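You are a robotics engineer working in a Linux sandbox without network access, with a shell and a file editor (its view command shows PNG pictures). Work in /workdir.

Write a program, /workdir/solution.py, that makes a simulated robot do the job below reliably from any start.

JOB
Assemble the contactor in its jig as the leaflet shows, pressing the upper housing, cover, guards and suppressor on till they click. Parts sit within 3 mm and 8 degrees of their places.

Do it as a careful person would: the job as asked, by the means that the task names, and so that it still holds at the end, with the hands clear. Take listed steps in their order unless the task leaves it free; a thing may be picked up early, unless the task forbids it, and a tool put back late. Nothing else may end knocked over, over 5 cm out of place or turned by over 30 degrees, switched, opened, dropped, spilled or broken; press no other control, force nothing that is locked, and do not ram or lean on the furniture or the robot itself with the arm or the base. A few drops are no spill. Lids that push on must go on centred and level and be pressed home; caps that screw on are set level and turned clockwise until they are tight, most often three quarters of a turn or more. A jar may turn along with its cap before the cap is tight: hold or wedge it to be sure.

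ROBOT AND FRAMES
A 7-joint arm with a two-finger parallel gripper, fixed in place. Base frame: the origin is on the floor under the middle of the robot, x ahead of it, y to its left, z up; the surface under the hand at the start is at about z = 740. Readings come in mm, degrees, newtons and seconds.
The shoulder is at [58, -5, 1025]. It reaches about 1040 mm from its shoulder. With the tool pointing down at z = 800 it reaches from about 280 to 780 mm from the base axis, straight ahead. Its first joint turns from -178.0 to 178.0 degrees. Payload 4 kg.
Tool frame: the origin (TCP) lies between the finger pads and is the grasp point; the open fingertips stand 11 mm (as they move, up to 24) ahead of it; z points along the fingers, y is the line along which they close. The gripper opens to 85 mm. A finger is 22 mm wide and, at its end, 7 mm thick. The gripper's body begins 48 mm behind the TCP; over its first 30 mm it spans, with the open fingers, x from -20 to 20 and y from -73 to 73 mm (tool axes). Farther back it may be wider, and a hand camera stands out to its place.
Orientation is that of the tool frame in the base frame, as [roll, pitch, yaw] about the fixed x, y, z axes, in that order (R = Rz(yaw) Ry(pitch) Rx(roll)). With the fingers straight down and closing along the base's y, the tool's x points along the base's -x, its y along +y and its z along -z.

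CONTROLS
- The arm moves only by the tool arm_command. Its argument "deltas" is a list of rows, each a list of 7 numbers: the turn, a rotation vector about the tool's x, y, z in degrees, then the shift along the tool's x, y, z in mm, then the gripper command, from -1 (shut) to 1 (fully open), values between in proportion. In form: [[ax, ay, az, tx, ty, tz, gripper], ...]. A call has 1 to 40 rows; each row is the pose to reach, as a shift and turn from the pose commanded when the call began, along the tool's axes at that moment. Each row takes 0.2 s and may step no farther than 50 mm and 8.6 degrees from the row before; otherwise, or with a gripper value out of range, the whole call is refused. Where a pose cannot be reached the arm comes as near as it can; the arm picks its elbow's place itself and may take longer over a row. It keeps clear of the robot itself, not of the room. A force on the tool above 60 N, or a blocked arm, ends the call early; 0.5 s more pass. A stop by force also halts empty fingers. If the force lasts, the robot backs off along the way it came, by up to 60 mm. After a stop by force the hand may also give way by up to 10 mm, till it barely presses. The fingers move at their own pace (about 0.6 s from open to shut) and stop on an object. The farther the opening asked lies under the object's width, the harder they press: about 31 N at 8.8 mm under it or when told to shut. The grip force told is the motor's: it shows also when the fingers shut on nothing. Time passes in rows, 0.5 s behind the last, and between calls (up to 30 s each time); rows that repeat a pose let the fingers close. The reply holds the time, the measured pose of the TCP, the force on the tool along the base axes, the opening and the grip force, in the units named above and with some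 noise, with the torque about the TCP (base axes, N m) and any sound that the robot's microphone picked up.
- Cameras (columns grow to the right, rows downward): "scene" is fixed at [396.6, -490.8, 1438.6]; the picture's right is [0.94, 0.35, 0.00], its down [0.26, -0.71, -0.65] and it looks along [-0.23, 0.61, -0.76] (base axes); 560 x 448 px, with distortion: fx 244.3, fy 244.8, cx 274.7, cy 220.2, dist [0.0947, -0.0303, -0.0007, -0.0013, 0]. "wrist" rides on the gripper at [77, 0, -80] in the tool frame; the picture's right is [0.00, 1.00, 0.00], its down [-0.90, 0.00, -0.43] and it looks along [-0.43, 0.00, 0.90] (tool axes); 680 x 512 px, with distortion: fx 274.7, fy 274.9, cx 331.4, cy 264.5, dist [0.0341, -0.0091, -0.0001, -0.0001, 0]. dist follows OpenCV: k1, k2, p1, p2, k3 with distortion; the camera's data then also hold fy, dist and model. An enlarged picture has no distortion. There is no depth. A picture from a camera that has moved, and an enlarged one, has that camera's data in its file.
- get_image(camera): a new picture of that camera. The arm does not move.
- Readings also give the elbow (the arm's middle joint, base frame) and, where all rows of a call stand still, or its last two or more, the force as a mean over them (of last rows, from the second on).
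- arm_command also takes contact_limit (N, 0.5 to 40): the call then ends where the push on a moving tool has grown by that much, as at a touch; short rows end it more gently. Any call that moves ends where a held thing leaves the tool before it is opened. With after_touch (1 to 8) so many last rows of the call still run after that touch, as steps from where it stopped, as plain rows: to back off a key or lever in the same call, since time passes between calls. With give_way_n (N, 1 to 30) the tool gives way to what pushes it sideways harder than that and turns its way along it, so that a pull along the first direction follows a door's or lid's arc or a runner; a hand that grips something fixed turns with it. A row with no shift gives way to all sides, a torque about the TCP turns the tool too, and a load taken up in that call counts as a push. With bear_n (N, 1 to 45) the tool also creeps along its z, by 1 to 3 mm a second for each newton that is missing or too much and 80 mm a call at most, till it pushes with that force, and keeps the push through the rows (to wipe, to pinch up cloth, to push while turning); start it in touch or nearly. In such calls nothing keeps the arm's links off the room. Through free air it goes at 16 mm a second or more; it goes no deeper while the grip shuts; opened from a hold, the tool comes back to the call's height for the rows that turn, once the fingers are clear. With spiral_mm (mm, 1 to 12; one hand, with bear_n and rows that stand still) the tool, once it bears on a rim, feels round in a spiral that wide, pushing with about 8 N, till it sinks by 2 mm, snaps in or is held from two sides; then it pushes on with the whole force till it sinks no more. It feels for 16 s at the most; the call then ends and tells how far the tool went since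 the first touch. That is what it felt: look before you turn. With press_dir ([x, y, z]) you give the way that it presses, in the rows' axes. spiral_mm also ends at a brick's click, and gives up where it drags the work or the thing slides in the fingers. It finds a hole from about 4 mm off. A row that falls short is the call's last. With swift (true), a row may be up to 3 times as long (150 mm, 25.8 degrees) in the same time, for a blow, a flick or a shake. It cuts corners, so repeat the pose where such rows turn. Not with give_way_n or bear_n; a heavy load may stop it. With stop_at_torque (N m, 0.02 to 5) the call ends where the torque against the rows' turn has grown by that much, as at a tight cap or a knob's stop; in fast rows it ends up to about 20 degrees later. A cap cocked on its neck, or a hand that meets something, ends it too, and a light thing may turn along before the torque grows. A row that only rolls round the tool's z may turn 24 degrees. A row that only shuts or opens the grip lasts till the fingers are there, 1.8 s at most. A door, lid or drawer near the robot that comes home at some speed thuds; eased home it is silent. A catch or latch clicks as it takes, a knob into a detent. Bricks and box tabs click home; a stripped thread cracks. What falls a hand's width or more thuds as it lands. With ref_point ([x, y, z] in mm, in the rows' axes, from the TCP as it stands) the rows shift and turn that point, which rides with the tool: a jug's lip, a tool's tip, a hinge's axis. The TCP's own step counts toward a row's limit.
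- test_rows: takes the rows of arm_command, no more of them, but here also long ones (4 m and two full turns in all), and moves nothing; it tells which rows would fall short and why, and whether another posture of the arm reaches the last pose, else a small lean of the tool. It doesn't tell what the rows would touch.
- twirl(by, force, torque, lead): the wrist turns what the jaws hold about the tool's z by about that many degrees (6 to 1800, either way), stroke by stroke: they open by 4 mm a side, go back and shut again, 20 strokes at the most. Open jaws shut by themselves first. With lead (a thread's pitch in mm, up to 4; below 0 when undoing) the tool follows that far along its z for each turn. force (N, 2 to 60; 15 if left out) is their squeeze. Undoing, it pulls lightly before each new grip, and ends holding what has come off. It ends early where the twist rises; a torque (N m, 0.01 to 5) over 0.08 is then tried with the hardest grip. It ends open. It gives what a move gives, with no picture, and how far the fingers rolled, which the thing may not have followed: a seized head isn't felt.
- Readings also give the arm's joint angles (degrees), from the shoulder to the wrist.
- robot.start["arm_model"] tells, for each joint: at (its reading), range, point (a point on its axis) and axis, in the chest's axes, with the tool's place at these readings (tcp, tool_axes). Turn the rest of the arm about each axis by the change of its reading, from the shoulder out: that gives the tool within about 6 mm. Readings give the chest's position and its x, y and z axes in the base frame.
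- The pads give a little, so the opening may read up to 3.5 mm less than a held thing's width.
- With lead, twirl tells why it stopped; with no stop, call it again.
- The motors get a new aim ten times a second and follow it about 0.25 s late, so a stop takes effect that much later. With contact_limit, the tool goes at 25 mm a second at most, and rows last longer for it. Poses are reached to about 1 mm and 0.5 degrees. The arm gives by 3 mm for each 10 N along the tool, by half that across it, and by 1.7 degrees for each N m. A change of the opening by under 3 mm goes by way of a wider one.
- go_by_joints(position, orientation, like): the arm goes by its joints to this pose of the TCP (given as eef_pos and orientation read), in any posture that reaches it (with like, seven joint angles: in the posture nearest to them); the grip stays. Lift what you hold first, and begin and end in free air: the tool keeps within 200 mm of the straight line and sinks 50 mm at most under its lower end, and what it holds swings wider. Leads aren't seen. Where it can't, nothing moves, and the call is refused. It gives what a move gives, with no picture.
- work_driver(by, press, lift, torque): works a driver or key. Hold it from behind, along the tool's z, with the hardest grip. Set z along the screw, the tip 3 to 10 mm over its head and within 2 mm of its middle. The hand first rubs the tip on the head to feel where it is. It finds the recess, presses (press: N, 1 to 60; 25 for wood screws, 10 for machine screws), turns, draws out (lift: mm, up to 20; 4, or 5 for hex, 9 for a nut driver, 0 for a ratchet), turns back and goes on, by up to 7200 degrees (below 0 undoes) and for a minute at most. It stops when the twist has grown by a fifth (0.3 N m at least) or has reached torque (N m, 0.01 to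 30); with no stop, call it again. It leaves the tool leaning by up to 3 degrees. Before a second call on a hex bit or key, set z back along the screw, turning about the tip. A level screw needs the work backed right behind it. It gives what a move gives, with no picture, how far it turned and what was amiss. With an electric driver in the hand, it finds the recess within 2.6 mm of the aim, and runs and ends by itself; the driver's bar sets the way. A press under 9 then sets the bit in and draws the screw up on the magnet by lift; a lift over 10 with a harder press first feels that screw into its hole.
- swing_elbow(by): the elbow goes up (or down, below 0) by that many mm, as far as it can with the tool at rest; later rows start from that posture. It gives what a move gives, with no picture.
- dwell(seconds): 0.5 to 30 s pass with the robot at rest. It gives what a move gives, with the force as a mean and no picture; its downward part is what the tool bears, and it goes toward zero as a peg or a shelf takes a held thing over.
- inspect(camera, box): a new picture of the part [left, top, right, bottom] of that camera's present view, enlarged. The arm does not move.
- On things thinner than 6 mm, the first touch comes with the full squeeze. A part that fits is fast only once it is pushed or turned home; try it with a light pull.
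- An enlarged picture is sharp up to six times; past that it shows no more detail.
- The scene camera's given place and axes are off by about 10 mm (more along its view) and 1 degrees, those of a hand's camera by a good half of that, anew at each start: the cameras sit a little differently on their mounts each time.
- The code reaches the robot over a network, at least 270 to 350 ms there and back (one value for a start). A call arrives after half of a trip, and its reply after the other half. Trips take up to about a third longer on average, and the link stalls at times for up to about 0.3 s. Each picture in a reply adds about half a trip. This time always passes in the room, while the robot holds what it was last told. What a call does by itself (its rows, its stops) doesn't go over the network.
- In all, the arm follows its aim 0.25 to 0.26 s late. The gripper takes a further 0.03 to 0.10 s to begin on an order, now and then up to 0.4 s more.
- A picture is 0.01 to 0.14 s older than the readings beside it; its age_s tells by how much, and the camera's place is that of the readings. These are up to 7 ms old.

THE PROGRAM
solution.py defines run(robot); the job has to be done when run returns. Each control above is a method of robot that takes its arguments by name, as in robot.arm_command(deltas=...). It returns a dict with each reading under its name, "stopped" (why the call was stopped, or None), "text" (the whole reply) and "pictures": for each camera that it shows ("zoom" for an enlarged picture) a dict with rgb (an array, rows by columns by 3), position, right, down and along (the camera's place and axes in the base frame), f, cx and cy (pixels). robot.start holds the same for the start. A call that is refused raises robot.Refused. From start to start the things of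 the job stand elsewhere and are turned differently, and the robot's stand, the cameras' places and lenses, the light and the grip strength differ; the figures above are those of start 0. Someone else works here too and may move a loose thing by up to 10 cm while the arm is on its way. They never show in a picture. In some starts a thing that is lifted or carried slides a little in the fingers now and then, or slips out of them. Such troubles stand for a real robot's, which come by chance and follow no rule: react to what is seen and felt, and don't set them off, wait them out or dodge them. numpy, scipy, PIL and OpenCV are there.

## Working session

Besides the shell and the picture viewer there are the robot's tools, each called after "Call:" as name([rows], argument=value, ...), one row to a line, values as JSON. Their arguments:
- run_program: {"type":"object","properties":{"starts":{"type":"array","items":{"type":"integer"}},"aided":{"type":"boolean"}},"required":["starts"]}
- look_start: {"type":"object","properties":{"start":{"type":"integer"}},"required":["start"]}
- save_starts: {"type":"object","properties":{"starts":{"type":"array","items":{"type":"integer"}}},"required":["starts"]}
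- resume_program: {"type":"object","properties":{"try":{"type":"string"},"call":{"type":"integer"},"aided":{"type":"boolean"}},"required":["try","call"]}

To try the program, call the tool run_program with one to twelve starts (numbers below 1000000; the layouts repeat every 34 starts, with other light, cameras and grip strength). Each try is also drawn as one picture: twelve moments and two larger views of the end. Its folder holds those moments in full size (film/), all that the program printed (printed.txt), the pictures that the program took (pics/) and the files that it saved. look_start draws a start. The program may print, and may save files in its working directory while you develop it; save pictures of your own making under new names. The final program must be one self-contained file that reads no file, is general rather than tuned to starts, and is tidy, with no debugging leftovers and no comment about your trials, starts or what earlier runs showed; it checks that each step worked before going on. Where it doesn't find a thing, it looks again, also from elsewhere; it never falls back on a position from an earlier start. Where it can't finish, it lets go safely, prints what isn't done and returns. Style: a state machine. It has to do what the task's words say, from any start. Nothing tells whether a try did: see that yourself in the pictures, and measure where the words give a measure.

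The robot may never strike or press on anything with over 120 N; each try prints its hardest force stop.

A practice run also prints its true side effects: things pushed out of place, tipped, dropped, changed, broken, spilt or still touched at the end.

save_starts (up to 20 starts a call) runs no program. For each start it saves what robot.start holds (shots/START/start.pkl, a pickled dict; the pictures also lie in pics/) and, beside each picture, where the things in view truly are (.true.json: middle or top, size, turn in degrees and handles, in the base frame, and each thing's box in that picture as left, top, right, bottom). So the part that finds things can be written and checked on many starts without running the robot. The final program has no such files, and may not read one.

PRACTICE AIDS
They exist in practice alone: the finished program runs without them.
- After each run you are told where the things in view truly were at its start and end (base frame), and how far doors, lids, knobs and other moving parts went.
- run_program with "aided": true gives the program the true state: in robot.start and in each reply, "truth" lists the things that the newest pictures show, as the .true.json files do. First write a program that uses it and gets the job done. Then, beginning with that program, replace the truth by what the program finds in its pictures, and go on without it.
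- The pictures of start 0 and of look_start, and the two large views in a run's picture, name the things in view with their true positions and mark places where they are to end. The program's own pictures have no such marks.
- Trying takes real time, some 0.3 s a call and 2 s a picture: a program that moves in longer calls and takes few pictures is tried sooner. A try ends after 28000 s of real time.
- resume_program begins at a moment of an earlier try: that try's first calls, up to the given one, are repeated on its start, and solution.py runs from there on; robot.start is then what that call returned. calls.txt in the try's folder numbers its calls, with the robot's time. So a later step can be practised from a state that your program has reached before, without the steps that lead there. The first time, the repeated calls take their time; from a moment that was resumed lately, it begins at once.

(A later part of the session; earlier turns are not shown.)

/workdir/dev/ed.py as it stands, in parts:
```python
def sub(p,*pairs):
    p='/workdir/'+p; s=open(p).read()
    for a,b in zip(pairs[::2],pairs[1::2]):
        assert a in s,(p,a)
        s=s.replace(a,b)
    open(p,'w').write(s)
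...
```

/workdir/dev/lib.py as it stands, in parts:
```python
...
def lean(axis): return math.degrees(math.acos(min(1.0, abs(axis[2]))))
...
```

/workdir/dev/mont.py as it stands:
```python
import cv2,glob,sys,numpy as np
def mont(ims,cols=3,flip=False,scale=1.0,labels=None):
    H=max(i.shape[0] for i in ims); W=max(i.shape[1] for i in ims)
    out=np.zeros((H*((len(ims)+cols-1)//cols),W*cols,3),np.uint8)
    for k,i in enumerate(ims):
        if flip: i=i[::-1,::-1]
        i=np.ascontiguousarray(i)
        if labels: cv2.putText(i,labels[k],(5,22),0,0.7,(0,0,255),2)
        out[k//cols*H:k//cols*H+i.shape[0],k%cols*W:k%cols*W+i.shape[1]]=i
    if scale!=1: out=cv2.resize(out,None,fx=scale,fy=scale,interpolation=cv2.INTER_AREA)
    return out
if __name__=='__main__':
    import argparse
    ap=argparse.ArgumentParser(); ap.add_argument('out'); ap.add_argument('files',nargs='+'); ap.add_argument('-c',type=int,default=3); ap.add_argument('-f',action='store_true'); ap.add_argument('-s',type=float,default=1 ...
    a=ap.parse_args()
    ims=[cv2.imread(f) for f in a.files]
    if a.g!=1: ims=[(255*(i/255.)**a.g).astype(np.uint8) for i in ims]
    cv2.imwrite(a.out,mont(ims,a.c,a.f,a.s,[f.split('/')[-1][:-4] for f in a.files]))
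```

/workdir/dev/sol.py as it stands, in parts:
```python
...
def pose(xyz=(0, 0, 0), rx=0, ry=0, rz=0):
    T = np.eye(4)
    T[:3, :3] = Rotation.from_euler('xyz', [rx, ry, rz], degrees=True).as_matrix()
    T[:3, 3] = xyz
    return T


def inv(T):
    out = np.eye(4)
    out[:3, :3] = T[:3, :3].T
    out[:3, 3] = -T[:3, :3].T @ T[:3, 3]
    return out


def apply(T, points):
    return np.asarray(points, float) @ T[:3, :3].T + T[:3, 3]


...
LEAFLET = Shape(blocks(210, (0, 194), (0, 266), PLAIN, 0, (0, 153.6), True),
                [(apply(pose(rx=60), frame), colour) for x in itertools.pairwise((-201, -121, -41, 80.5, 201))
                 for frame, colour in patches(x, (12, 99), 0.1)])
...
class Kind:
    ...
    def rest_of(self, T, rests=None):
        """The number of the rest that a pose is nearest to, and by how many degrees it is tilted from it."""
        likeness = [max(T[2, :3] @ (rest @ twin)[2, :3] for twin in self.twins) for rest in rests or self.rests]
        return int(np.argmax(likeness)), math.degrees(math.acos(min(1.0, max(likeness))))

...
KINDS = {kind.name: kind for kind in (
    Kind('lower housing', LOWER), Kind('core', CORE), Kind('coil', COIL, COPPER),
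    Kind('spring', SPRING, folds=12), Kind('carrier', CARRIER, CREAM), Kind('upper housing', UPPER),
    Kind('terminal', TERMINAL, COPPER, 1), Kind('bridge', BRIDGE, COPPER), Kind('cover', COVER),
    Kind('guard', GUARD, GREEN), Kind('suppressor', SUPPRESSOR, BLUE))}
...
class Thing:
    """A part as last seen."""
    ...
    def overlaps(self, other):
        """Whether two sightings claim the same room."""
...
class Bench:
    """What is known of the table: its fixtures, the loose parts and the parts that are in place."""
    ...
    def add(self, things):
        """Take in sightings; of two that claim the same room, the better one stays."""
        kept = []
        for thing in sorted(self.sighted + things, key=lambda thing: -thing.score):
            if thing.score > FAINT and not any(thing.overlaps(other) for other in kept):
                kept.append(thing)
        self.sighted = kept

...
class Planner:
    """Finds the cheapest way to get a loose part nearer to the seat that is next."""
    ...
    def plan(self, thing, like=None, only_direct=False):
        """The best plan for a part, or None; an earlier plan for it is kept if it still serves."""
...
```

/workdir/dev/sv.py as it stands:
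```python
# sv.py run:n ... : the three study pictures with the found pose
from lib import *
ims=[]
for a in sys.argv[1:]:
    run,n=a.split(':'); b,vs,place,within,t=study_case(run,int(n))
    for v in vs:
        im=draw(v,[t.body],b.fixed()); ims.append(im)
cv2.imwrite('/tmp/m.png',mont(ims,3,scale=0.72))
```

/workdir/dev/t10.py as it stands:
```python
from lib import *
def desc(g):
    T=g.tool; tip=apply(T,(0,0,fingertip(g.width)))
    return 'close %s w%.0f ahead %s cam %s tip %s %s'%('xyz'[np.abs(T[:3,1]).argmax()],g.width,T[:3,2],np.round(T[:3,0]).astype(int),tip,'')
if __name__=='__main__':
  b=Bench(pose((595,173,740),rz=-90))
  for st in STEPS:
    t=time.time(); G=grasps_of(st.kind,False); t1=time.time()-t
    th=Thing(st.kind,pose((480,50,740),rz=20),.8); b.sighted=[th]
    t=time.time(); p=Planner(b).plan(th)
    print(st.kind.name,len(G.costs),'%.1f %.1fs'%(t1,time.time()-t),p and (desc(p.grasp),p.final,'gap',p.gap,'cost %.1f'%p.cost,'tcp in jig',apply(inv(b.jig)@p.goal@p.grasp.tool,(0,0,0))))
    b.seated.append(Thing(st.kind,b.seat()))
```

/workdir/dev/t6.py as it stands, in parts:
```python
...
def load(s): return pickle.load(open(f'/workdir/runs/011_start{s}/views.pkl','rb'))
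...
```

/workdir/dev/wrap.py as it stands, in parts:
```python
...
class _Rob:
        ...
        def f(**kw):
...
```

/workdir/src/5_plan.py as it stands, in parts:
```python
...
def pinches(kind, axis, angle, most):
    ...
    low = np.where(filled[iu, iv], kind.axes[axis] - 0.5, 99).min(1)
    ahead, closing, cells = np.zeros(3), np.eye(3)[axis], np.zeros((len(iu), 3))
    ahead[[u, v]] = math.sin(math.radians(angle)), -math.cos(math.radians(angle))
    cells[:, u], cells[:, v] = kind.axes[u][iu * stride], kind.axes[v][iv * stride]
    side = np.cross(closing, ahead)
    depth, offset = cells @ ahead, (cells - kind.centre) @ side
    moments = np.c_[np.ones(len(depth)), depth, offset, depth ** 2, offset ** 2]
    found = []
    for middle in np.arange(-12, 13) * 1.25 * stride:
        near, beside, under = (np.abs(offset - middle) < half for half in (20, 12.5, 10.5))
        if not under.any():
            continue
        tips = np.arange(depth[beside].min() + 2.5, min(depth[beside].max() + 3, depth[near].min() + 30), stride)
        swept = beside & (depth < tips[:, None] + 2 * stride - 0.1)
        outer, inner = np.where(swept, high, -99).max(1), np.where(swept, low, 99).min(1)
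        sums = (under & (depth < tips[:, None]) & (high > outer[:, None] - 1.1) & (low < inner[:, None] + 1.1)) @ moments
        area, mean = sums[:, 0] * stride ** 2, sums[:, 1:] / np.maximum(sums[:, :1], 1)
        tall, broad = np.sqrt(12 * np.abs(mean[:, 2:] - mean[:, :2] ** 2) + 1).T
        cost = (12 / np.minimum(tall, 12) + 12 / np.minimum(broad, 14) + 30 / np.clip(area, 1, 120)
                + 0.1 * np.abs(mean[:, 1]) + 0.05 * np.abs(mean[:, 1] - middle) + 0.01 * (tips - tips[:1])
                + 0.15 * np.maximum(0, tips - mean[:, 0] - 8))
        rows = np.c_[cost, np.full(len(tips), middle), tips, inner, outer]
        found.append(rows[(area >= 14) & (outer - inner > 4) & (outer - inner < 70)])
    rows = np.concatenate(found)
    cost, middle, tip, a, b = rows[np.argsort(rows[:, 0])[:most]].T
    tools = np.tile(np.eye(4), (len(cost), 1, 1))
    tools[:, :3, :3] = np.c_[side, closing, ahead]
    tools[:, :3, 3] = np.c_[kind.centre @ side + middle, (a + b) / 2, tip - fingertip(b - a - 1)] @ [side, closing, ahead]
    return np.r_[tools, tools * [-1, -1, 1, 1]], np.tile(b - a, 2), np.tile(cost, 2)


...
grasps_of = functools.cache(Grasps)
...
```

```bash
cd /workdir; cat dev/wrap.py; grep -n -i "drag" runs/026_start1[678]/log.txt | cut -c1-200 | head -70
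```

```text
# ================= development wrapper =================
import pickle as _pk, time as _time, base64 as _b64, traceback as _tb
np.set_printoptions(precision=2, suppress=True, linewidth=200)
_LOG = open('log.txt', 'w'); _T0 = _time.time(); _J = None
def log(*a):
    print(*a, file=_LOG, flush=True)
def pstr(T):
    return '%s r%s' % (T[:3, 3], Rotation.from_matrix(T[:3, :3]).as_euler('xyz', degrees=True).round(1))
def jstr(T):
    return pstr(inv(_J.bench.jig) @ T) if _J and _J.bench else pstr(T)
class _Rob:
    def __init__(s, r): s.r = r; s.start = r.start; s.Refused = r.Refused; s.n = CALL0; s.truth = None; s.pic = 0
    def __getattr__(s, name):
        def f(**kw):
            s.n += 1
            rep = getattr(s.r, name)(**kw)
            if name == 'inspect':
                s.truth = rep.get('truth'); s.pic = s.n; log('   %d inspect' % s.n, kw['box'])
            elif name != 'dwell' or 'heard' in rep['text']:
                T = pose(rep['eef_pos'], *rep['orientation'])
                extra = [l for l in rep['text'].split('\n') if l.split(':')[0] not in ('clock','eef_pos','orientation','wrist_force','wrist_torque','gripper_width','grip_force','joint angles','elbow','chest position','chest axes','mean force',"joints allow a turn about the tool's z of") and not l.startswith('truth')]
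                h = ''
                if _J and _J.held is not None and _J.plan.final:
                    d = inv(_J.bench.seat()) @ T @ _J.held; h = 'part ' + pstr(d)
                log('   %d t%.0f %s%d' % (s.n, rep['clock'], name[:3], len(kw.get('deltas', []))), {k: v for k, v in kw.items() if k in ('contact_limit', 'bear_n', 'spiral_mm')} or '',
                    h or jstr(T), 'F', rep.get('mean force', rep['wrist_force']), 'w', rep['gripper_width'], 'g%.0f' % rep['grip_force'], ' | '.join(extra)[:150])
            return rep
        return f
def _draw(view, items, tag):
    im = np.ascontiguousarray((255 * (view.rgb[..., ::-1] / 255.) ** 0.7).astype(np.uint8))
    for sh, T, bl, col in items:
        p, a, c, w = visible_edges(view, sh, T, bl)
        for (u, v), ww in zip(view.project(p), w):
            cv2.circle(im, (int(round(u * 16)), int(round(v * 16))), 16, col if ww > .31 else (255, 120, 0), -1, cv2.LINE_AA, 4)
    cv2.imwrite('o%04d_%s.jpg' % (getattr(view, 'n', 0), tag), im)
def _truth(kind, T):
    tr = _R.truth
    if not tr: return ''
    tr = tr['things'] if isinstance(tr, dict) else tr
    m = apply(T, kind.shape.middle)
    c = [(norm(np.array(q['centre']) - m), q) for q in tr if kind.name.split()[0] in q['name'] and 'centre' in q]
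    if not c: return 'truth none'
    d, q = min(c, key=lambda x: x[0])
    return 'truth-est %s yaw %.1f tilt %s' % ((np.array(q['centre']) - m).round(1), wrap(2 * (q['yaw'] - heading(T[:, 0]))) / 2, q['tilt'])
def _hook(owner, name):
    def deco(f):
        orig = getattr(owner, name) if owner else globals()[name]
        g = lambda *a, **k: f(orig, *a, **k)
        setattr(owner, name, g) if owner else globals().__setitem__(name, g)
    return deco
_VIEWS = {}; _LAST = [None]
@_hook(Eye, 'picture')
def _(orig, s, box):
    v = orig(s, box); v.n = _R.pic; _LAST[0] = v
    _VIEWS[v.n] = dict(f=v.f, cx=v.centre[0], cy=v.centre[1], camera=v.camera, tool=s.arm.tool, width=s.arm.width, cast=s.cast, truth=_R.truth, state=_J.state.name, held=_J.held,
                       seated=[(t.kind.name, t.pose) for t in _J.bench.seated] if _J.bench else None, jig=_J.bench and _J.bench.jig, thing=_J.thing and (_J.thing.kind.name, _J.thing.pose))
    _pk.dump(_VIEWS, open('views.pkl', 'wb'))
    return v
@_hook(None, 'calibrate')
def _(orig, shots, mount, jig):
    r = orig(shots, mount, jig); log('calibrated', r and (pstr(r[0]), pstr(r[1]), '%.2f' % r[2]), 'from', pstr(jig)); return r
@_hook(Bench, 'read')
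def _(orig, s, views):
    t = _time.time(); orig(s, views)
    log('read %.0fs' % (_time.time() - t), 'leaflet', jstr(s.fixtures[-1][1]))
    for k in KINDS.values():
        if s.needed(k): log('  ', k.name, s.needed(k), ' '.join('%.2f[%d,%d r%d]' % (t.score, *t.middle[:2], k.rest_of(t.pose)[0]) for t in s.sighted if t.kind is k))
    for v in views: _draw(v, [(*t.body, (), (0, 0, 255) if t.score > CLEAR else (0, 255, 255)) for t in s.loose()] + [(*b, (), (0, 255, 0)) for b in s.fixtures], 'survey')
@_hook(Job, 'measure')
def _(orig, s):
    t0 = s.thing; r = orig(s); t = s.thing
    if t: log('relocated', t.kind.name, '%.2f' % t.score, pstr(t.pose), 'moved', t.middle - t0.middle, _truth(t.kind, t.pose)); _draw(_LAST[0], [(*t.body, (), (0, 0, 255))], 'measure')
    return r
@_hook(Bench, 'identify')
def _(orig, s, views, place, within):
    t0 = _time.time(); t = orig(s, views, place, within)
    log('studied', t.kind.name, '%.2f' % t.score, 'rest %d tilt %.0f' % t.kind.rest_of(t.pose), t.middle, 'at', place, '%.0f' % within, _truth(t.kind, t.pose), '%.0fs' % (_time.time() - t0))
    _pk.dump(dict(ns=[v.n for v in views], place=place, within=within, jig=s.jig, leaflet=s.fixtures[-1][1], seated=_things(s.seated), sighted=_things(s.sighted), found=_things([t])), open('study%04d.pkl' % views[0].n, 'wb'))
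    for v in views: _draw(v, [(*t.body, s.fixed(), (0, 0, 255))], 'study')
    return t
@_hook(Job, 'see_held')
def _(orig, s, view):
    h0 = s.held; r = orig(s, view); sh = s.thing.kind.shape; T = s.arm.tool @ s.held
    log('held', tuple(map(bool, r)), 'slid', apply(s.held, sh.middle) - apply(h0, sh.middle), turn_between(h0, s.held), 'grade %.2f (was %.2f)' % (grade([view], sh, T), grade([view], sh, s.arm.tool @ h0)), _truth(s.thing.kind, T))
    view.items = [(sh, T, (), (0, 0, 255))]; _draw(view, view.items, 'held'); return r
@_hook(Bench, 'measure_host')
def _(orig, s, view, blockers):
    a = s.seat(); orig(s, view, blockers); log('host moved', pstr(inv(a) @ s.seat()), 'seat', jstr(s.seat()))
    _draw(view, view.items + [(*s.host(), blockers + [b for b in s.fixed() if b[1] is not s.host()[1]], (0, 255, 0))], 'held')
@_hook(Planner, 'dragging')
def _(orig, s, thing):
    r = orig(s, thing); log('dragging', r and (jstr(r[0]), r[1])); return r
def _desc(p):
    T = p.grasp.tool
    return 'close %s w%.0f ahead %s cam %s tip %s open %.0f final %s gap %.1f cost %.1f' % ('xyz'[np.abs(T[:3, 1]).argmax()], p.grasp.width, T[:3, 2], T[:3, 0].round(), apply(T, (0, 0, fingertip(p.grasp.width))), p.opening, p.final, p.gap, p.cost)
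def _things(ts): return [(t.kind.name, t.pose, t.score) for t in ts]
@_hook(Job, 'run')
def _(orig, s):
    s.state = State.FIND_JIG
    if RESUME:
        c = _pk.loads(_b64.b64decode(RESUME)); s.bench = Bench(c['jig']); s.bench.fixtures[-1] = (LEAFLET, c['leaflet'])
        s.bench.seated, s.bench.sighted = ([Thing(KINDS[n], T, sc) for n, T, sc in c[k]] for k in ('seated', 'sighted'))
        s.eye.mount, s.eye.cast, s.surveys, s.state, s.last_place = c['mount'], c['cast'], 1, State.CHOOSE, c['jig'][:3, 3]
    ck = {}
    while s.state is not State.DONE:
        if s.state is State.CHOOSE:
            b = s.bench
            ck[_R.n] = dict(jig=b.jig, leaflet=b.fixtures[-1][1], seated=_things(b.seated), sighted=_things(b.sighted), mount=s.eye.mount, cast=s.eye.cast, lens={k: (v if k != 'rgb' else v.shape) for k, v in s.eye.lens.items()}, step=len(b.seated))
            _pk.dump(ck, open('ck.pkl', 'wb'))
            if len(b.seated) >= STOP: break
        log('== %s step %s %s (%.0fs)' % (s.state.name, s.bench and len(s.bench.seated), s.bench.step.kind.name if s.bench and len(s.bench.seated) < len(STEPS) else '', _time.time() - _T0))
        if s.state is State.PICK: log('plan', _desc(s.plan))
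        n = s.bench and len(s.bench.seated); was = s.state
        seat = s.bench.seat() if was in (State.CHECK, State.STUDY) else None
        s.state = s.advance(s.state)
        if _time.time() - _T0 > LIMIT or max(s.tries['pick'], s.tries['search'], s.tries['stop'], s.tries['look'] / 3) > TRIES: log('dev stop'); break
        if seat is not None and len(s.bench.seated) > n:
            t = s.bench.seated[-1]; log('seated', t.kind.name, '%.2f' % t.score, 'off', pstr(inv(seat) @ t.pose), 'in jig', jstr(t.pose), _truth(t.kind, t.pose))
def run(robot):
    global _J, _R
    _R = _Rob(robot)
    if RESUME:
        c = _pk.loads(_b64.b64decode(RESUME)); lens = dict(c['lens']); lens['rgb'] = np.zeros(lens['rgb'], np.uint8)
        _R.start = dict(robot.start, pictures={'wrist': lens})
        if 'eef_pos' not in _R.start: _R.start = dict(_R.dwell(seconds=0.5), pictures={'wrist': lens})
    _J = Job(_R)
    try: _J.run()
    except Exception: log(_tb.format_exc()); print(_tb.format_exc()[-600:])
    print('dev: %d seated, %d calls, %.0fs' % (len(_J.bench.seated) if _J.bench else -1, _R.n, _time.time() - _T0))
runs/026_start16/log.txt:713:== DRAG step 13 bridge (2150s)
runs/026_start16/log.txt:714:dragging ('[ 11.88  30.26 117.84] r[-160.    0.  160.]', array([14.1 , -5.13,  0.  ]))
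runs/026_start16/log.txt:730:== DRAG step 13 bridge (2230s)
runs/026_start16/log.txt:731:dragging ('[ 12.81  33.53 117.98] r[-160.    0.  160.]', array([14.1 , -5.13,  0.  ]))
runs/026_start17/log.txt:707:== DRAG step 13 bridge (1989s)
runs/026_start17/log.txt:708:dragging ('[ 15.38  -5.15 116.67] r[180.    0.  114.9]', array([14.1 , -5.13,  0.  ]))
runs/026_start17/log.txt:724:== DRAG step 13 bridge (2064s)
runs/026_start17/log.txt:725:dragging ('[ -3.67   0.27 118.34] r[180.    0.   24.9]', array([14.1 , -5.13,  0.  ]))
runs/026_start17/log.txt:739:== DRAG step 13 bridge (2153s)
runs/026_start17/log.txt:740:dragging ('[ -4.19   0.35 116.72] r[180.    0.   24.9]', array([14.1 , -5.13,  0.  ]))
runs/026_start17/log.txt:754:== DRAG step 13 bridge (2234s)
runs/026_start17/log.txt:755:dragging ('[ -3.46   0.18 117.86] r[180.    0.   24.9]', array([14.1 , -5.13,  0.  ]))
runs/026_start17/log.txt:769:== DRAG step 13 bridge (2310s)
runs/026_start17/log.txt:770:dragging ('[ -2.04   3.4  117.63] r[180.    0.  159.9]', array([14.1 , -5.13,  0.  ]))
runs/026_start17/log.txt:784:== DRAG step 13 bridge (2419s)
runs/026_start17/log.txt:785:dragging ('[ -3.38  -0.49 117.96] r[ 180.     0.  -160.1]', array([14.1 ,  5.13,  0.  ]))
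runs/026_start17/log.txt:799:== DRAG step 13 bridge (2502s)
runs/026_start17/log.txt:800:dragging ('[ -3.59   2.79 115.24] r[ 180.     0.  -160.1]', array([14.1 ,  5.13,  0.  ]))
runs/026_start17/log.txt:816:== DRAG step 13 bridge (2577s)
runs/026_start17/log.txt:817:dragging ('[  8.34   0.48 115.52] r[180.    0.  154.9]', array([14.1 ,  5.13,  0.  ]))
runs/026_start17/log.txt:833:== DRAG step 13 bridge (2664s)
runs/026_start17/log.txt:834:dragging ('[ -3.07  -0.16 116.22] r[180.    0.  179.9]', array([15.,  0.,  0.]))
runs/026_start17/log.txt:848:== DRAG step 13 bridge (2732s)
runs/026_start17/log.txt:849:dragging ('[ -3.11  -0.38 116.18] r[ 180.     0.  -160.1]', array([14.1 ,  5.13,  0.  ]))
runs/026_start17/log.txt:863:== DRAG step 13 bridge (2792s)
runs/026_start17/log.txt:864:dragging ('[ -1.77  -0.09 114.93] r[ 180.     0.  -160.1]', array([14.1 ,  5.13,  0.  ]))
runs/026_start17/log.txt:878:== DRAG step 13 bridge (2857s)
runs/026_start17/log.txt:879:dragging ('[ -0.7    2.73 116.01] r[180.    0.  159.9]', array([14.1 , -5.13,  0.  ]))
runs/026_start17/log.txt:893:== DRAG step 13 bridge (2924s)
runs/026_start17/log.txt:894:dragging ('[ -0.67   2.48 115.36] r[180.    0.  159.9]', array([14.1 , -5.13,  0.  ]))
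runs/026_start17/log.txt:910:== DRAG step 13 bridge (3006s)
runs/026_start17/log.txt:911:dragging ('[  5.95  11.56 114.06] r[180.    0.  179.9]', array([15.,  0.,  0.]))
runs/026_start18/log.txt:980:== DRAG step 13 bridge (3290s)
runs/026_start18/log.txt:981:dragging ('[  4.77 -12.01 113.99] r[180.   0.  25.]', array([14.1 , -5.13,  0.  ]))
runs/026_start18/log.txt:998:== DRAG step 13 bridge (3380s)
runs/026_start18/log.txt:999:dragging ('[  5.55  -7.97 114.38] r[180.   0. -60.]', array([-7.5 , 12.99,  0.  ]))
runs/026_start18/log.txt:1017:== DRAG step 13 bridge (3473s)
runs/026_start18/log.txt:1018:dragging ('[  0.38 -13.97 115.18] r[-180.    0. -100.]', array([ 2.6 , 14.77,  0.  ]))
runs/026_start18/log.txt:1033:== DRAG step 13 bridge (3546s)
runs/026_start18/log.txt:1034:dragging ('[  0.81 -14.26 115.43] r[180.   0. 160.]', array([14.1 , -5.13,  0.  ]))
runs/026_start18/log.txt:1048:== DRAG step 13 bridge (3618s)
runs/026_start18/log.txt:1049:dragging ('[  1.21 -14.4  115.7 ] r[180.   0.  -0.]', array([-15.,   0.,   0.]))
runs/026_start18/log.txt:1064:== DRAG step 13 bridge (3707s)
runs/026_start18/log.txt:1065:dragging ('[  1.61 -14.06 115.  ] r[180.   0. -40.]', array([-11.49,   9.64,   0.  ]))
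```

```bash
cd /workdir; sed -n 700,760p runs/026_start17/log.txt | grep -v inspect | sed "s/  */ /g" | cut -c1-200; ls runs/026_start1[678]/study*.pkl | tr '\n' ' '; tail -3 runs/026_start17/log.txt
```

```text
 538 t1475 arm12 [ -8.76 -4.62 204.34] r[180. -0.2 12.4] F [-0.7, -0.2, 0.0] w 85.0 g0 
 541 t1482 arm21 [ 8.75 0.34 204.24] r[-179.9 0. 158.6] F [0.6, 0.4, -0.5] w 85.0 g0 
 542 t1483 arm2 [ 10.75 0.73 203.84] r[-179.9 -0.1 172.2] F [-0.3, -0.1, -0.3] w 85.0 g0 
studied bridge 0.76 rest 2 tilt 16 [591.25 11.97 826.51] at [594.94 23.25 840.12] 50 truth-est [-0.2 0. 0.5] yaw 0.2 tilt 76 30s
== DRAG step 13 bridge (1989s)
dragging ('[ 15.38 -5.15 116.67] r[180. 0. 114.9]', array([14.1 , -5.13, 0. ]))
 545 t1518 arm9 [ 15.14 -5.38 162.04] r[180. 0. 115.1] F [0.5, 0.7, 0.1] w 0.0 g25 
 546 t1523 arm18 {'contact_limit': 4} [ 15.34 -5.08 130.44] r[-179.9 0.1 115.2] F [-0.16, -0.1, -0.14] w 0.0 g25 
 547 t1526 arm11 {'contact_limit': 2} [ 15.44 -4.58 115.54] r[-179.9 0.1 114.7] F [0.3, 0.3, 1.7] w 0.0 g25 stopped in row 10: the force on the tool changed by as much as was asked; the commanded pose
 548 t1528 arm5 {'bear_n': 4} [ 16.44 -4.58 114.24] r[-180. 0.1 114.6] F [-0.65, -0.81, 3.26] w 0.0 g25 
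 549 t1531 arm10 {'contact_limit': 6} [ 20.47 8.91 112.04] r[-179.9 0.1 114.7] F [0.01, -0.05, 0.23] w 0.0 g25 
 550 t1533 arm5 [ 20.77 10.01 137.64] r[180. 0.1 114.7] F [0.08, -0.11, 0.23] w 0.0 g25 
== STUDY step 13 bridge (2024s)
 551 t1534 arm4 [ 14.37 -82.18 201.64] r[180. -0.2 91.2] F [0.6, 0.2, -0.6] w 85.2 g0 
 554 t1540 arm12 [ 1.53 -8.95 191.24] r[180. 0. 10.7] F [0.4, 0.0, 0.2] w 85.2 g0 
 557 t1547 arm21 [ 20.54 -4.29 191.04] r[-179.9 0. 157.3] F [0.7, -0.2, -0.1] w 85.2 g0 
 558 t1548 arm2 [ 22.64 -3.2 190.64] r[-179.9 0. 171.2] F [-0.1, -0.6, 0.1] w 85.2 g0 
studied bridge 0.74 rest 2 tilt 18 [597.94 12.06 825.9 ] at [591.25 11.97 826.51] 19 truth-est [ 0.1 -0.1 -0.9] yaw -0.6 tilt 95 18s
== DRAG step 13 bridge (2064s)
dragging ('[ -3.67 0.27 118.34] r[180. 0. 24.9]', array([14.1 , -5.13, 0. ]))
 561 t1576 arm21 [ -4.25 0.87 163.34] r[-179.7 -0.2 25.1] F [0.6, -0.6, -0.2] w 0.2 g25 
 562 t1580 arm18 {'contact_limit': 4} [ -3.55 0.76 132.14] r[180. -0.2 24.9] F [-0.18, -0.34, -0.1] w 0.2 g25 
 563 t1583 arm11 {'contact_limit': 2} [ -3.85 -0.04 115.74] r[180. 0.3 24.9] F [0.04, -0.13, -0.01] w 0.2 g25 
 564 t1585 arm5 [ -3.75 -0.24 140.34] r[180. 0.3 24.9] F [0.23, 0.03, 0.33] w 0.2 g25 
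== STUDY step 13 bridge (2090s)
 565 t1588 arm10 [ 13.88 -77.08 203.44] r[179.9 -0.1 91.2] F [0.2, -0.3, 0.0] w 85.1 g0 
 568 t1594 arm12 [ 1.65 0.45 189.74] r[180. -0.2 11.2] F [-0.8, 0.1, 1.2] w 85.1 g0 
 571 t1601 arm21 [ 20.86 2.61 190.04] r[179.9 0.1 157.3] F [0.3, -0.1, 0.2] w 85.1 g0 
 572 t1602 arm2 [ 21.56 2.81 190.14] r[-179.9 -0.3 171.1] F [0.3, -0.6, 0.7] w 85.1 g0 
studied bridge 0.74 rest 2 tilt 13 [597.95 12.17 825.49] at [597.94 12.06 825.9 ] 19 truth-est [ 0.1 -0.2 -0.5] yaw -0.9 tilt 93 37s
== DRAG step 13 bridge (2153s)
dragging ('[ -4.19 0.35 116.72] r[180. 0. 24.9]', array([14.1 , -5.13, 0. ]))
 575 t1630 arm21 [ -4.55 0.47 161.54] r[179.9 -0.1 25.1] F [0.0, -0.7, 0.8] w 0.0 g25 
 576 t1635 arm18 {'contact_limit': 4} [ -4.15 0.87 130.94] r[179.9 -0.1 25.1] F [0.1, 0.0, 0.14] w 0.0 g25 
 577 t1638 arm11 {'contact_limit': 2} [ -3.75 -0.14 113.74] r[179.9 -0.1 24.6] F [0.02, 0.18, -0.08] w 0.0 g25 
 578 t1640 arm5 [ -4.45 -0.23 138.14] r[180. -0.1 24.6] F [0.05, -0.19, 0.14] w 0.0 g25 
== STUDY step 13 bridge (2174s)
 579 t1643 arm10 [ 15.18 -76.98 201.44] r[-179.7 -0.1 91.3] F [0.8, 0.3, 0.7] w 85.0 g0 
 582 t1648 arm12 [ 1.65 0.85 190.34] r[179.9 0.1 11.1] F [0.1, -0.6, -0.1] w 85.0 g0 
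 585 t1656 arm21 [ 21.46 2.51 188.64] r[179.7 0.1 157. ] F [0.0, 0.3, -0.2] w 85.0 g0 
 586 t1657 arm2 [ 20.96 3.41 190.54] r[-179.8 0. 171.2] F [0.1, 0.7, 0.1] w 85.0 g0 
studied bridge 0.73 rest 2 tilt 17 [597.87 11.84 825.46] at [597.95 12.17 825.49] 19 truth-est [ 0.1 0.2 -0.5] yaw -0.6 tilt 95 38s
== DRAG step 13 bridge (2234s)
dragging ('[ -3.46 0.18 117.86] r[180. 0. 24.9]', array([14.1 , -5.13, 0. ]))
 589 t1686 arm21 [ -4.55 1.07 162.84] r[180. 0.1 25. ] F [0.0, 0.9, 0.0] w 0.0 g25 
 590 t1690 arm18 {'contact_limit': 4} [ -3.65 0.16 131.74] r[180. 0.1 25.1] F [-0.05, -0.18, 0.03] w 0.0 g25 
 591 t1693 arm11 {'contact_limit': 2} [ -2.95 -0.34 114.44] r[180. 0.1 25.1] F [0.09, 0.02, -0.26] w 0.0 g25 
 592 t1695 arm5 [ -3.05 0.16 139.24] r[-179.9 0. 24.6] F [-0.34, -0.22, 0.22] w 0.0 g24 
== STUDY step 13 bridge (2256s)
runs/026_start16/study0062.pkl runs/026_start16/study0109.pkl runs/026_start16/study0133.pkl runs/026_start16/study0185.pkl runs/026_start16/study0313.pkl runs/026_start16/study0323.pkl runs/026_start16/study0345.pkl runs/026_start16/study0435.pkl runs/026_start16/study0456.pkl runs/026_start16/study0479.pkl runs/026_start16/study0544.pkl runs/026_start16/study0554.pkl runs/026_start16/study0570.pkl runs/026_start16/study0584.pkl runs/026_start16/study0608.pkl runs/026_start16/study0630.pkl runs/026_start16/study0658.pkl runs/026_start16/study0680.pkl runs/026_start16/study0732.pkl runs/026_start16/study0742.pkl runs/026_start16/study0779.pkl runs/026_start16/study0802.pkl runs/026_start16/study0873.pkl runs/026_start17/study0091.pkl runs/026_start17/study0138.pkl runs/026_start17/study0182.pkl runs/026_start17/study0192.pkl runs/026_start17/study0364.pkl runs/026_start17/study0387.pkl runs/026_start17/study0410.pkl runs/026_start17/study0437.pkl runs/026_start17/study0460.pkl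 runs/026_start17/study0527.pkl runs/026_start17/study0537.pkl runs/026_start17/study0553.pkl runs/026_start17/study0567.pkl runs/026_start17/study0581.pkl runs/026_start17/study0595.pkl runs/026_start17/study0609.pkl runs/026_start17/study0623.pkl runs/026_start17/study0639.pkl runs/026_start17/study0655.pkl runs/026_start17/study0669.pkl runs/026_start17/study0683.pkl runs/026_start17/study0697.pkl runs/026_start17/study0711.pkl runs/026_start17/study0727.pkl runs/026_start17/study0743.pkl runs/026_start18/study0062.pkl runs/026_start18/study0086.pkl runs/026_start18/study0096.pkl runs/026_start18/study0118.pkl runs/026_start18/study0140.pkl runs/026_start18/study0188.pkl runs/026_start18/study0212.pkl runs/026_start18/study0265.pkl runs/026_start18/study0311.pkl runs/026_start18/study0333.pkl runs/026_start18/study0360.pkl runs/026_start18/study0382.pkl runs/026_start18/study0404.pkl runs/026_start18/study0437.pkl runs/026_start18/study0447.pkl runs/026_start18/study0506.pkl runs/026_start18/study0516.pkl runs/026_start18/study0526.pkl runs/026_start18/study0536.pkl runs/026_start18/study0546.pkl runs/026_start18/study0568.pkl runs/026_start18/study0686.pkl runs/026_start18/study0708.pkl runs/026_start18/study0775.pkl runs/026_start18/study0785.pkl runs/026_start18/study0802.pkl runs/026_start18/study0820.pkl runs/026_start18/study0835.pkl runs/026_start18/study0849.pkl runs/026_start18/study0864.pkl runs/026_start18/study0881.pkl runs/026_start18/study0904.pkl runs/026_start18/study0948.pkl runs/026_start18/study0970.pkl runs/026_start18/study1034.pkl runs/026_start18/study1056.pkl runs/026_start18/study1079.pkl runs/026_start18/study1107.pkl runs/026_start18/study1131.pkl runs/026_start18/study1159.pkl runs/026_start18/study1182.pkl runs/026_start18/study1229.pkl studied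 bridge 0.75 rest 2 tilt 13 [610.48   4.71 825.51] at [609.68   6.07 825.15] 19 truth-est [-0.5  0.3 -0.5] yaw -0.3 tilt 104 22s
== GIVE_UP step 13 bridge (3078s)
   751 t2285 arm12  [  -0.61 -118.64  278.94] r[179.8  -0.3  89.9] F [-0.1, -0.2, -0.5] w 85.3 g0 
```

```bash
cd /workdir; export OMP_NUM_THREADS=1 OPENBLAS_NUM_THREADS=1; cd dev; python sv.py 026_start17:567 026_start18:820
```

```text
(no output)
```

View /tmp/m.png

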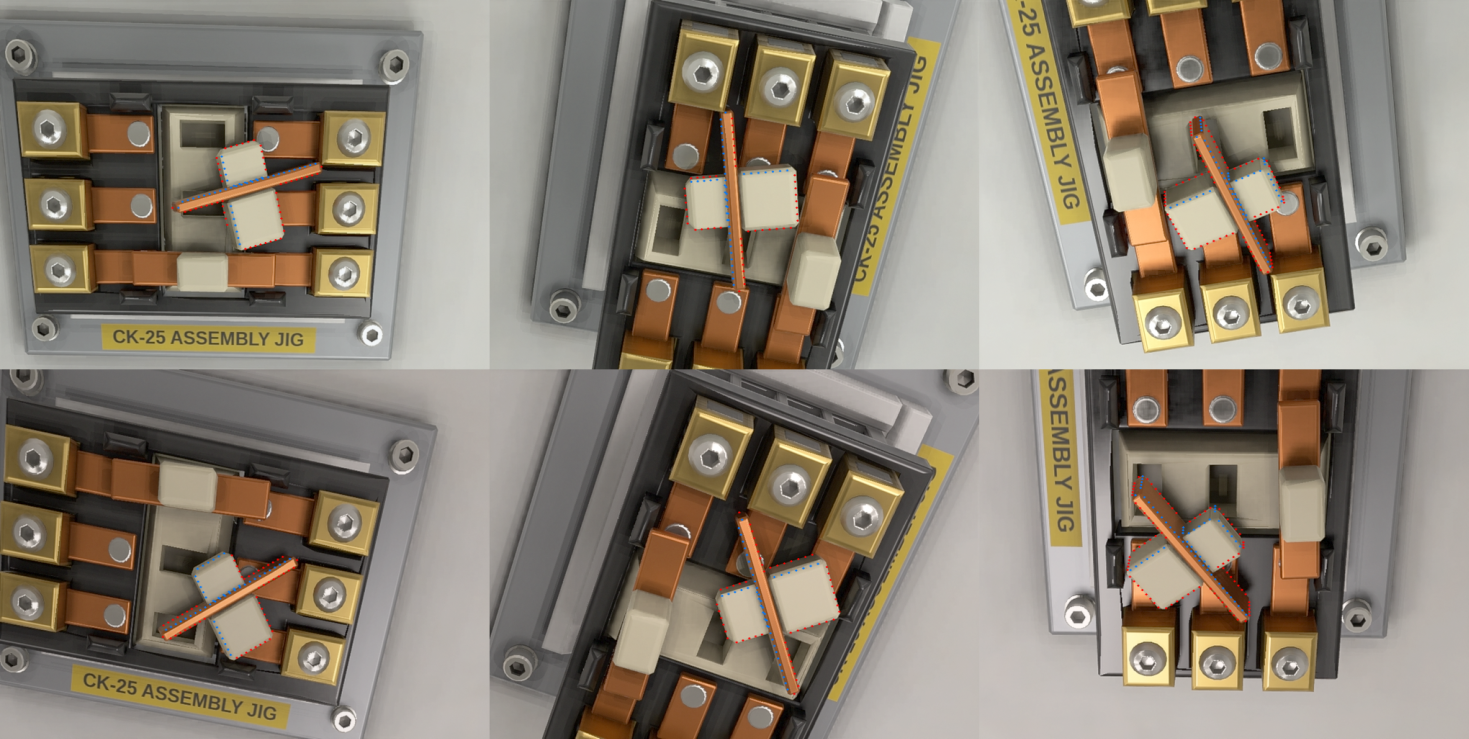

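```bash
cd /workdir; export OMP_NUM_THREADS=1 OPENBLAS_NUM_THREADS=1; cp -r src dev/src_026; cat dev/ed.py; grep -n "def desc" -A4 dev/t10.py; cat > dev/t41.py <<'EOF'
from lib import *
from t10 import desc
import sys
CASES={'026_start17':(537,553,567,639,655,727,743),'026_start18':(785,802,820,835,864),'026_start16':(554,570),'024_start8':(644,),'024_start11':(897,),'023_start3':(787,),'024_start12':(596,)}
def case(run,n):
    c=pickle.load(open(f'/workdir/runs/{run}/study{n:04d}.pkl','rb'))
    b=Bench(c['jig']); b.seated,b.sighted,f=([Thing(KINDS[n],T,sc) for n,T,sc in c[k]] for k in ('seated','sighted','found'))
    if run>='026': b.fixtures[-1]=(LEAFLET,c['leaflet'])
    t=f[0]; b.sighted=[x for x in b.sighted if not x.overlaps(t)]; b.add([t]); return b,t
if __name__=='__main__':
  for run,ns in CASES.items():
    for n in ns:
        b,t=case(run,n); P=Planner(b)
        t0=time.time(); p=P.plan(t); print(run,n,t.kind.name,t.kind.rest_of(t.pose)[0],apply(inv(b.jig),t.middle).round(),p and (desc(p.grasp),p.final,t.kind.rest_of(p.goal)[0],'lean %.0f'%(lean((t.pose@p.grasp.tool)[:3,2])),'cost %.1f open %.0f'%(p.cost,p.opening)),'%.1fs'%(time.time()-t0),flush=True)
EOF
cd dev; python t41.py
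```

```text
def sub(p,*pairs):
    p='/workdir/'+p; s=open(p).read()
    for a,b in zip(pairs[::2],pairs[1::2]):
        assert a in s,(p,a)
        s=s.replace(a,b)
    open(p,'w').write(s)
def cut(p,start,end,new):
    p='/workdir/'+p; s=open(p).read(); a=s.index(start); b=s.index(end,a+1) if end else len(s)
    open(p,'w').write(s[:a]+new+s[b:])
2:def desc(g):
3-    T=g.tool; tip=apply(T,(0,0,fingertip(g.width)))
4-    return 'close %s w%.0f ahead %s cam %s tip %s %s'%('xyz'[np.abs(T[:3,1]).argmax()],g.width,T[:3,2],np.round(T[:3,0]).astype(int),tip,'')
5-if __name__=='__main__':
6-  b=Bench(pose((595,173,740),rz=-90))
026_start17 537 bridge 2 [11. -4. 86.] None 8.7s
026_start17 553 bridge 2 [11.  3. 85.] None 2.5s
026_start17 567 bridge 2 [11.  3. 85.] None 2.4s
026_start17 639 bridge 2 [12.  2. 86.] None 3.3s
026_start17 655 bridge 2 [11.  4. 86.] None 2.6s
026_start17 727 bridge 2 [17. 15. 85.] None 2.6s
026_start17 743 bridge 2 [19. 15. 85.] None 2.6s
026_start18 785 bridge 2 [15. -3. 84.] None 2.7s
026_start18 802 bridge 2 [16.  2. 85.] None 2.9s
026_start18 820 bridge 2 [13. -6. 85.] None 2.9s
026_start18 835 bridge 2 [13. -6. 85.] None 2.7s
026_start18 864 bridge 2 [14. -6. 85.] None 2.7s
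026_start16 554 bridge 2 [15.  6. 86.] None 3.3s
026_start16 570 bridge 2 [15.  5. 86.] None 3.1s
024_start8 644 bridge 2 [ 5.  1. 86.] None 2.4s
024_start11 897 bridge 2 [-8. -7. 86.] None 4.3s
023_start3 787 bridge 2 [ 43. 173.   4.] None 2.4s
024_start12 596 terminal 1 [ 42. 152.   6.] ('close z w17 ahead [ 0. -1.  0.] cam [1 0 0] tip [11.28 -3.48  8.5 ] ', False, 1, 'lean 0', 'cost 4.0 open 26') 5.2s
```

```bash
cd /workdir; export OMP_NUM_THREADS=1 OPENBLAS_NUM_THREADS=1; cd dev; python - <<'EOF'
from ed import *
sub('src/5_plan.py',"for middle in np.arange(-12, 13) * 1.25 * stride:","for middle in np.arange(-16, 17) * 1.25 * stride:",
"(outer - inner > 4) & (outer - inner < 70)","(outer - inner < 70)")
EOF
python t41.py; python - <<'EOF'
from lib import *
for k in KINDS.values():
    t0=time.time(); g=grasps_of(k,True); d=grasps_of(k,False)
    print(k.name,len(g.costs),dict(zip(*np.unique(g.widths,return_counts=True))),np.unique(d.widths),'%.1fs'%(time.time()-t0))
EOF
```

```text
026_start17 537 bridge 2 [11. -4. 86.] None 11.1s
026_start17 553 bridge 2 [11.  3. 85.] None 5.6s
026_start17 567 bridge 2 [11.  3. 85.] None 5.7s
026_start17 639 bridge 2 [12.  2. 86.] None 5.4s
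026_start17 655 bridge 2 [11.  4. 86.] ('close x w10 ahead [ 0.  1. -0.] cam [ 0  0 -1] tip [ 0.    1.01 -5.34] ', False, 2, 'lean 11', 'cost 10.3 open 24') 3.7s
026_start17 727 bridge 2 [17. 15. 85.] ('close x w10 ahead [ 0. -1.  0.] cam [ 0  0 -1] tip [ 0.   -2.01 -5.34] ', False, 2, 'lean 14', 'cost 8.9 open 24') 2.9s
026_start17 743 bridge 2 [19. 15. 85.] ('close x w10 ahead [ 0. -1.  0.] cam [ 0  0 -1] tip [ 0.   -2.01 -4.09] ', False, 2, 'lean 13', 'cost 8.1 open 24') 3.1s
026_start18 785 bridge 2 [15. -3. 84.] ('close z w2 ahead [0. 1. 0.] cam [-1  0  0] tip [18.75  1.04  9.  ] ', False, 2, 'lean 10', 'cost 7.1 open 11') 2.4s
026_start18 802 bridge 2 [16.  2. 85.] ('close z w2 ahead [0.09 1.   0.  ] cam [-1  0  0] tip [18.91  0.98  9.  ] ', False, 2, 'lean 13', 'cost 6.1 open 16') 1.6s
026_start18 820 bridge 2 [13. -6. 85.] ('close z w2 ahead [ 0. -1.  0.] cam [1 0 0] tip [-18.75  -1.04   9.  ] ', False, 2, 'lean 10', 'cost 6.3 open 16') 1.3s
026_start18 835 bridge 2 [13. -6. 85.] ('close z w2 ahead [ 0. -1.  0.] cam [1 0 0] tip [-18.75  -1.04   9.  ] ', False, 2, 'lean 10', 'cost 6.3 open 16') 1.5s
026_start18 864 bridge 2 [14. -6. 85.] ('close z w2 ahead [ 0. -1.  0.] cam [1 0 0] tip [-18.75  -1.04   9.  ] ', False, 2, 'lean 9', 'cost 6.3 open 16') 1.6s
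026_start16 554 bridge 2 [15.  6. 86.] None 5.0s
026_start16 570 bridge 2 [15.  5. 86.] None 4.1s
024_start8 644 bridge 2 [ 5.  1. 86.] ('close x w10 ahead [ 0. -1.  0.] cam [ 0  0 -1] tip [ 0.   -2.01 -4.09] ', False, 2, 'lean 2', 'cost 7.8 open 24') 2.6s
024_start11 897 bridge 2 [-8. -7. 86.] ('close z w2 ahead [0. 1. 0.] cam [-1  0  0] tip [18.75  2.04  9.  ] ', False, 2, 'lean 1', 'cost 5.6 open 16') 2.3s
023_start3 787 bridge 2 [ 43. 173.   4.] None 2.1s
024_start12 596 terminal 1 [ 42. 152.   6.] ('close z w17 ahead [ 0. -1.  0.] cam [1 0 0] tip [11.28 -3.48  8.5 ] ', False, 1, 'lean 0', 'cost 4.0 open 26') 4.1s
lower housing 50308 {np.float64(12.0): np.int64(1304), np.float64(24.0): np.int64(54), np.float64(34.0): np.int64(2086), np.float64(44.0): np.int64(94), np.float64(46.0): np.int64(18998), np.float64(54.0): np.int64(24902), np.float64(68.0): np.int64(2870)} [24. 46. 54. 68.] 2.6s
core 177474 {np.float64(16.0): np.int64(66688), np.float64(30.0): np.int64(54404), np.float64(52.0): np.int64(56382)} [16. 52.] 3.5s
coil 171888 {np.float64(19.0): np.int64(15324), np.float64(23.0): np.int64(32740), np.float64(32.0): np.int64(4), np.float64(34.0): np.int64(61964), np.float64(36.0): np.int64(12), np.float64(38.0): np.int64(61844)} [34. 38.] 3.7s
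spring 140242 {np.float64(14.0): np.int64(68382), np.float64(23.0): np.int64(8332), np.float64(31.0): np.int64(63528)} [31.] 3.1s
carrier 149742 {np.float64(16.0): np.int64(30900), np.float64(17.0): np.int64(5420), np.float64(18.0): np.int64(1602), np.float64(20.0): np.int64(20604), np.float64(33.0): np.int64(24792), np.float64(40.0): np.int64(918), np.float64(42.0): np.int64(32238), np.float64(52.0): np.int64(33268)} [18. 20. 42. 52.] 4.5s
upper housing 46696 {np.float64(9.0): np.int64(520), np.float64(30.0): np.int64(10826), np.float64(36.0): np.int64(8510), np.float64(44.0): np.int64(62), np.float64(48.0): np.int64(44), np.float64(54.0): np.int64(26734)} [54.] 2.6s
terminal 97006 {np.float64(3.0): np.int64(4978), np.float64(7.0): np.int64(3006), np.float64(11.0): np.int64(40470), np.float64(14.0): np.int64(3944), np.float64(17.0): np.int64(31836), np.float64(30.0): np.int64(12772)} [11. 14. 30.] 1.9s
bridge 88674 {np.float64(2.0): np.int64(7316), np.float64(4.0): np.int64(1464), np.float64(8.0): np.int64(45908), np.float64(10.0): np.int64(846), np.float64(12.0): np.int64(4880), np.float64(22.0): np.int64(18036), np.float64(36.0): np.int64(10224)} [ 8. 12. 36.] 2.3s
cover 189354 {np.float64(26.0): np.int64(14628), np.float64(30.0): np.int64(45190), np.float64(50.0): np.int64(63712), np.float64(54.0): np.int64(65824)} [50. 54.] 6.2s
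guard 150922 {np.float64(4.0): np.int64(56), np.float64(17.0): np.int64(11012), np.float64(19.0): np.int64(90380), np.float64(54.0): np.int64(49474)} [19. 54.] 4.2s
suppressor 140612 {np.float64(8.0): np.int64(250), np.float64(14.0): np.int64(152), np.float64(15.0): np.int64(8916), np.float64(18.0): np.int64(56842), np.float64(20.0): np.int64(32206), np.float64(28.0): np.int64(42246)} [18. 28.] 2.8s
```

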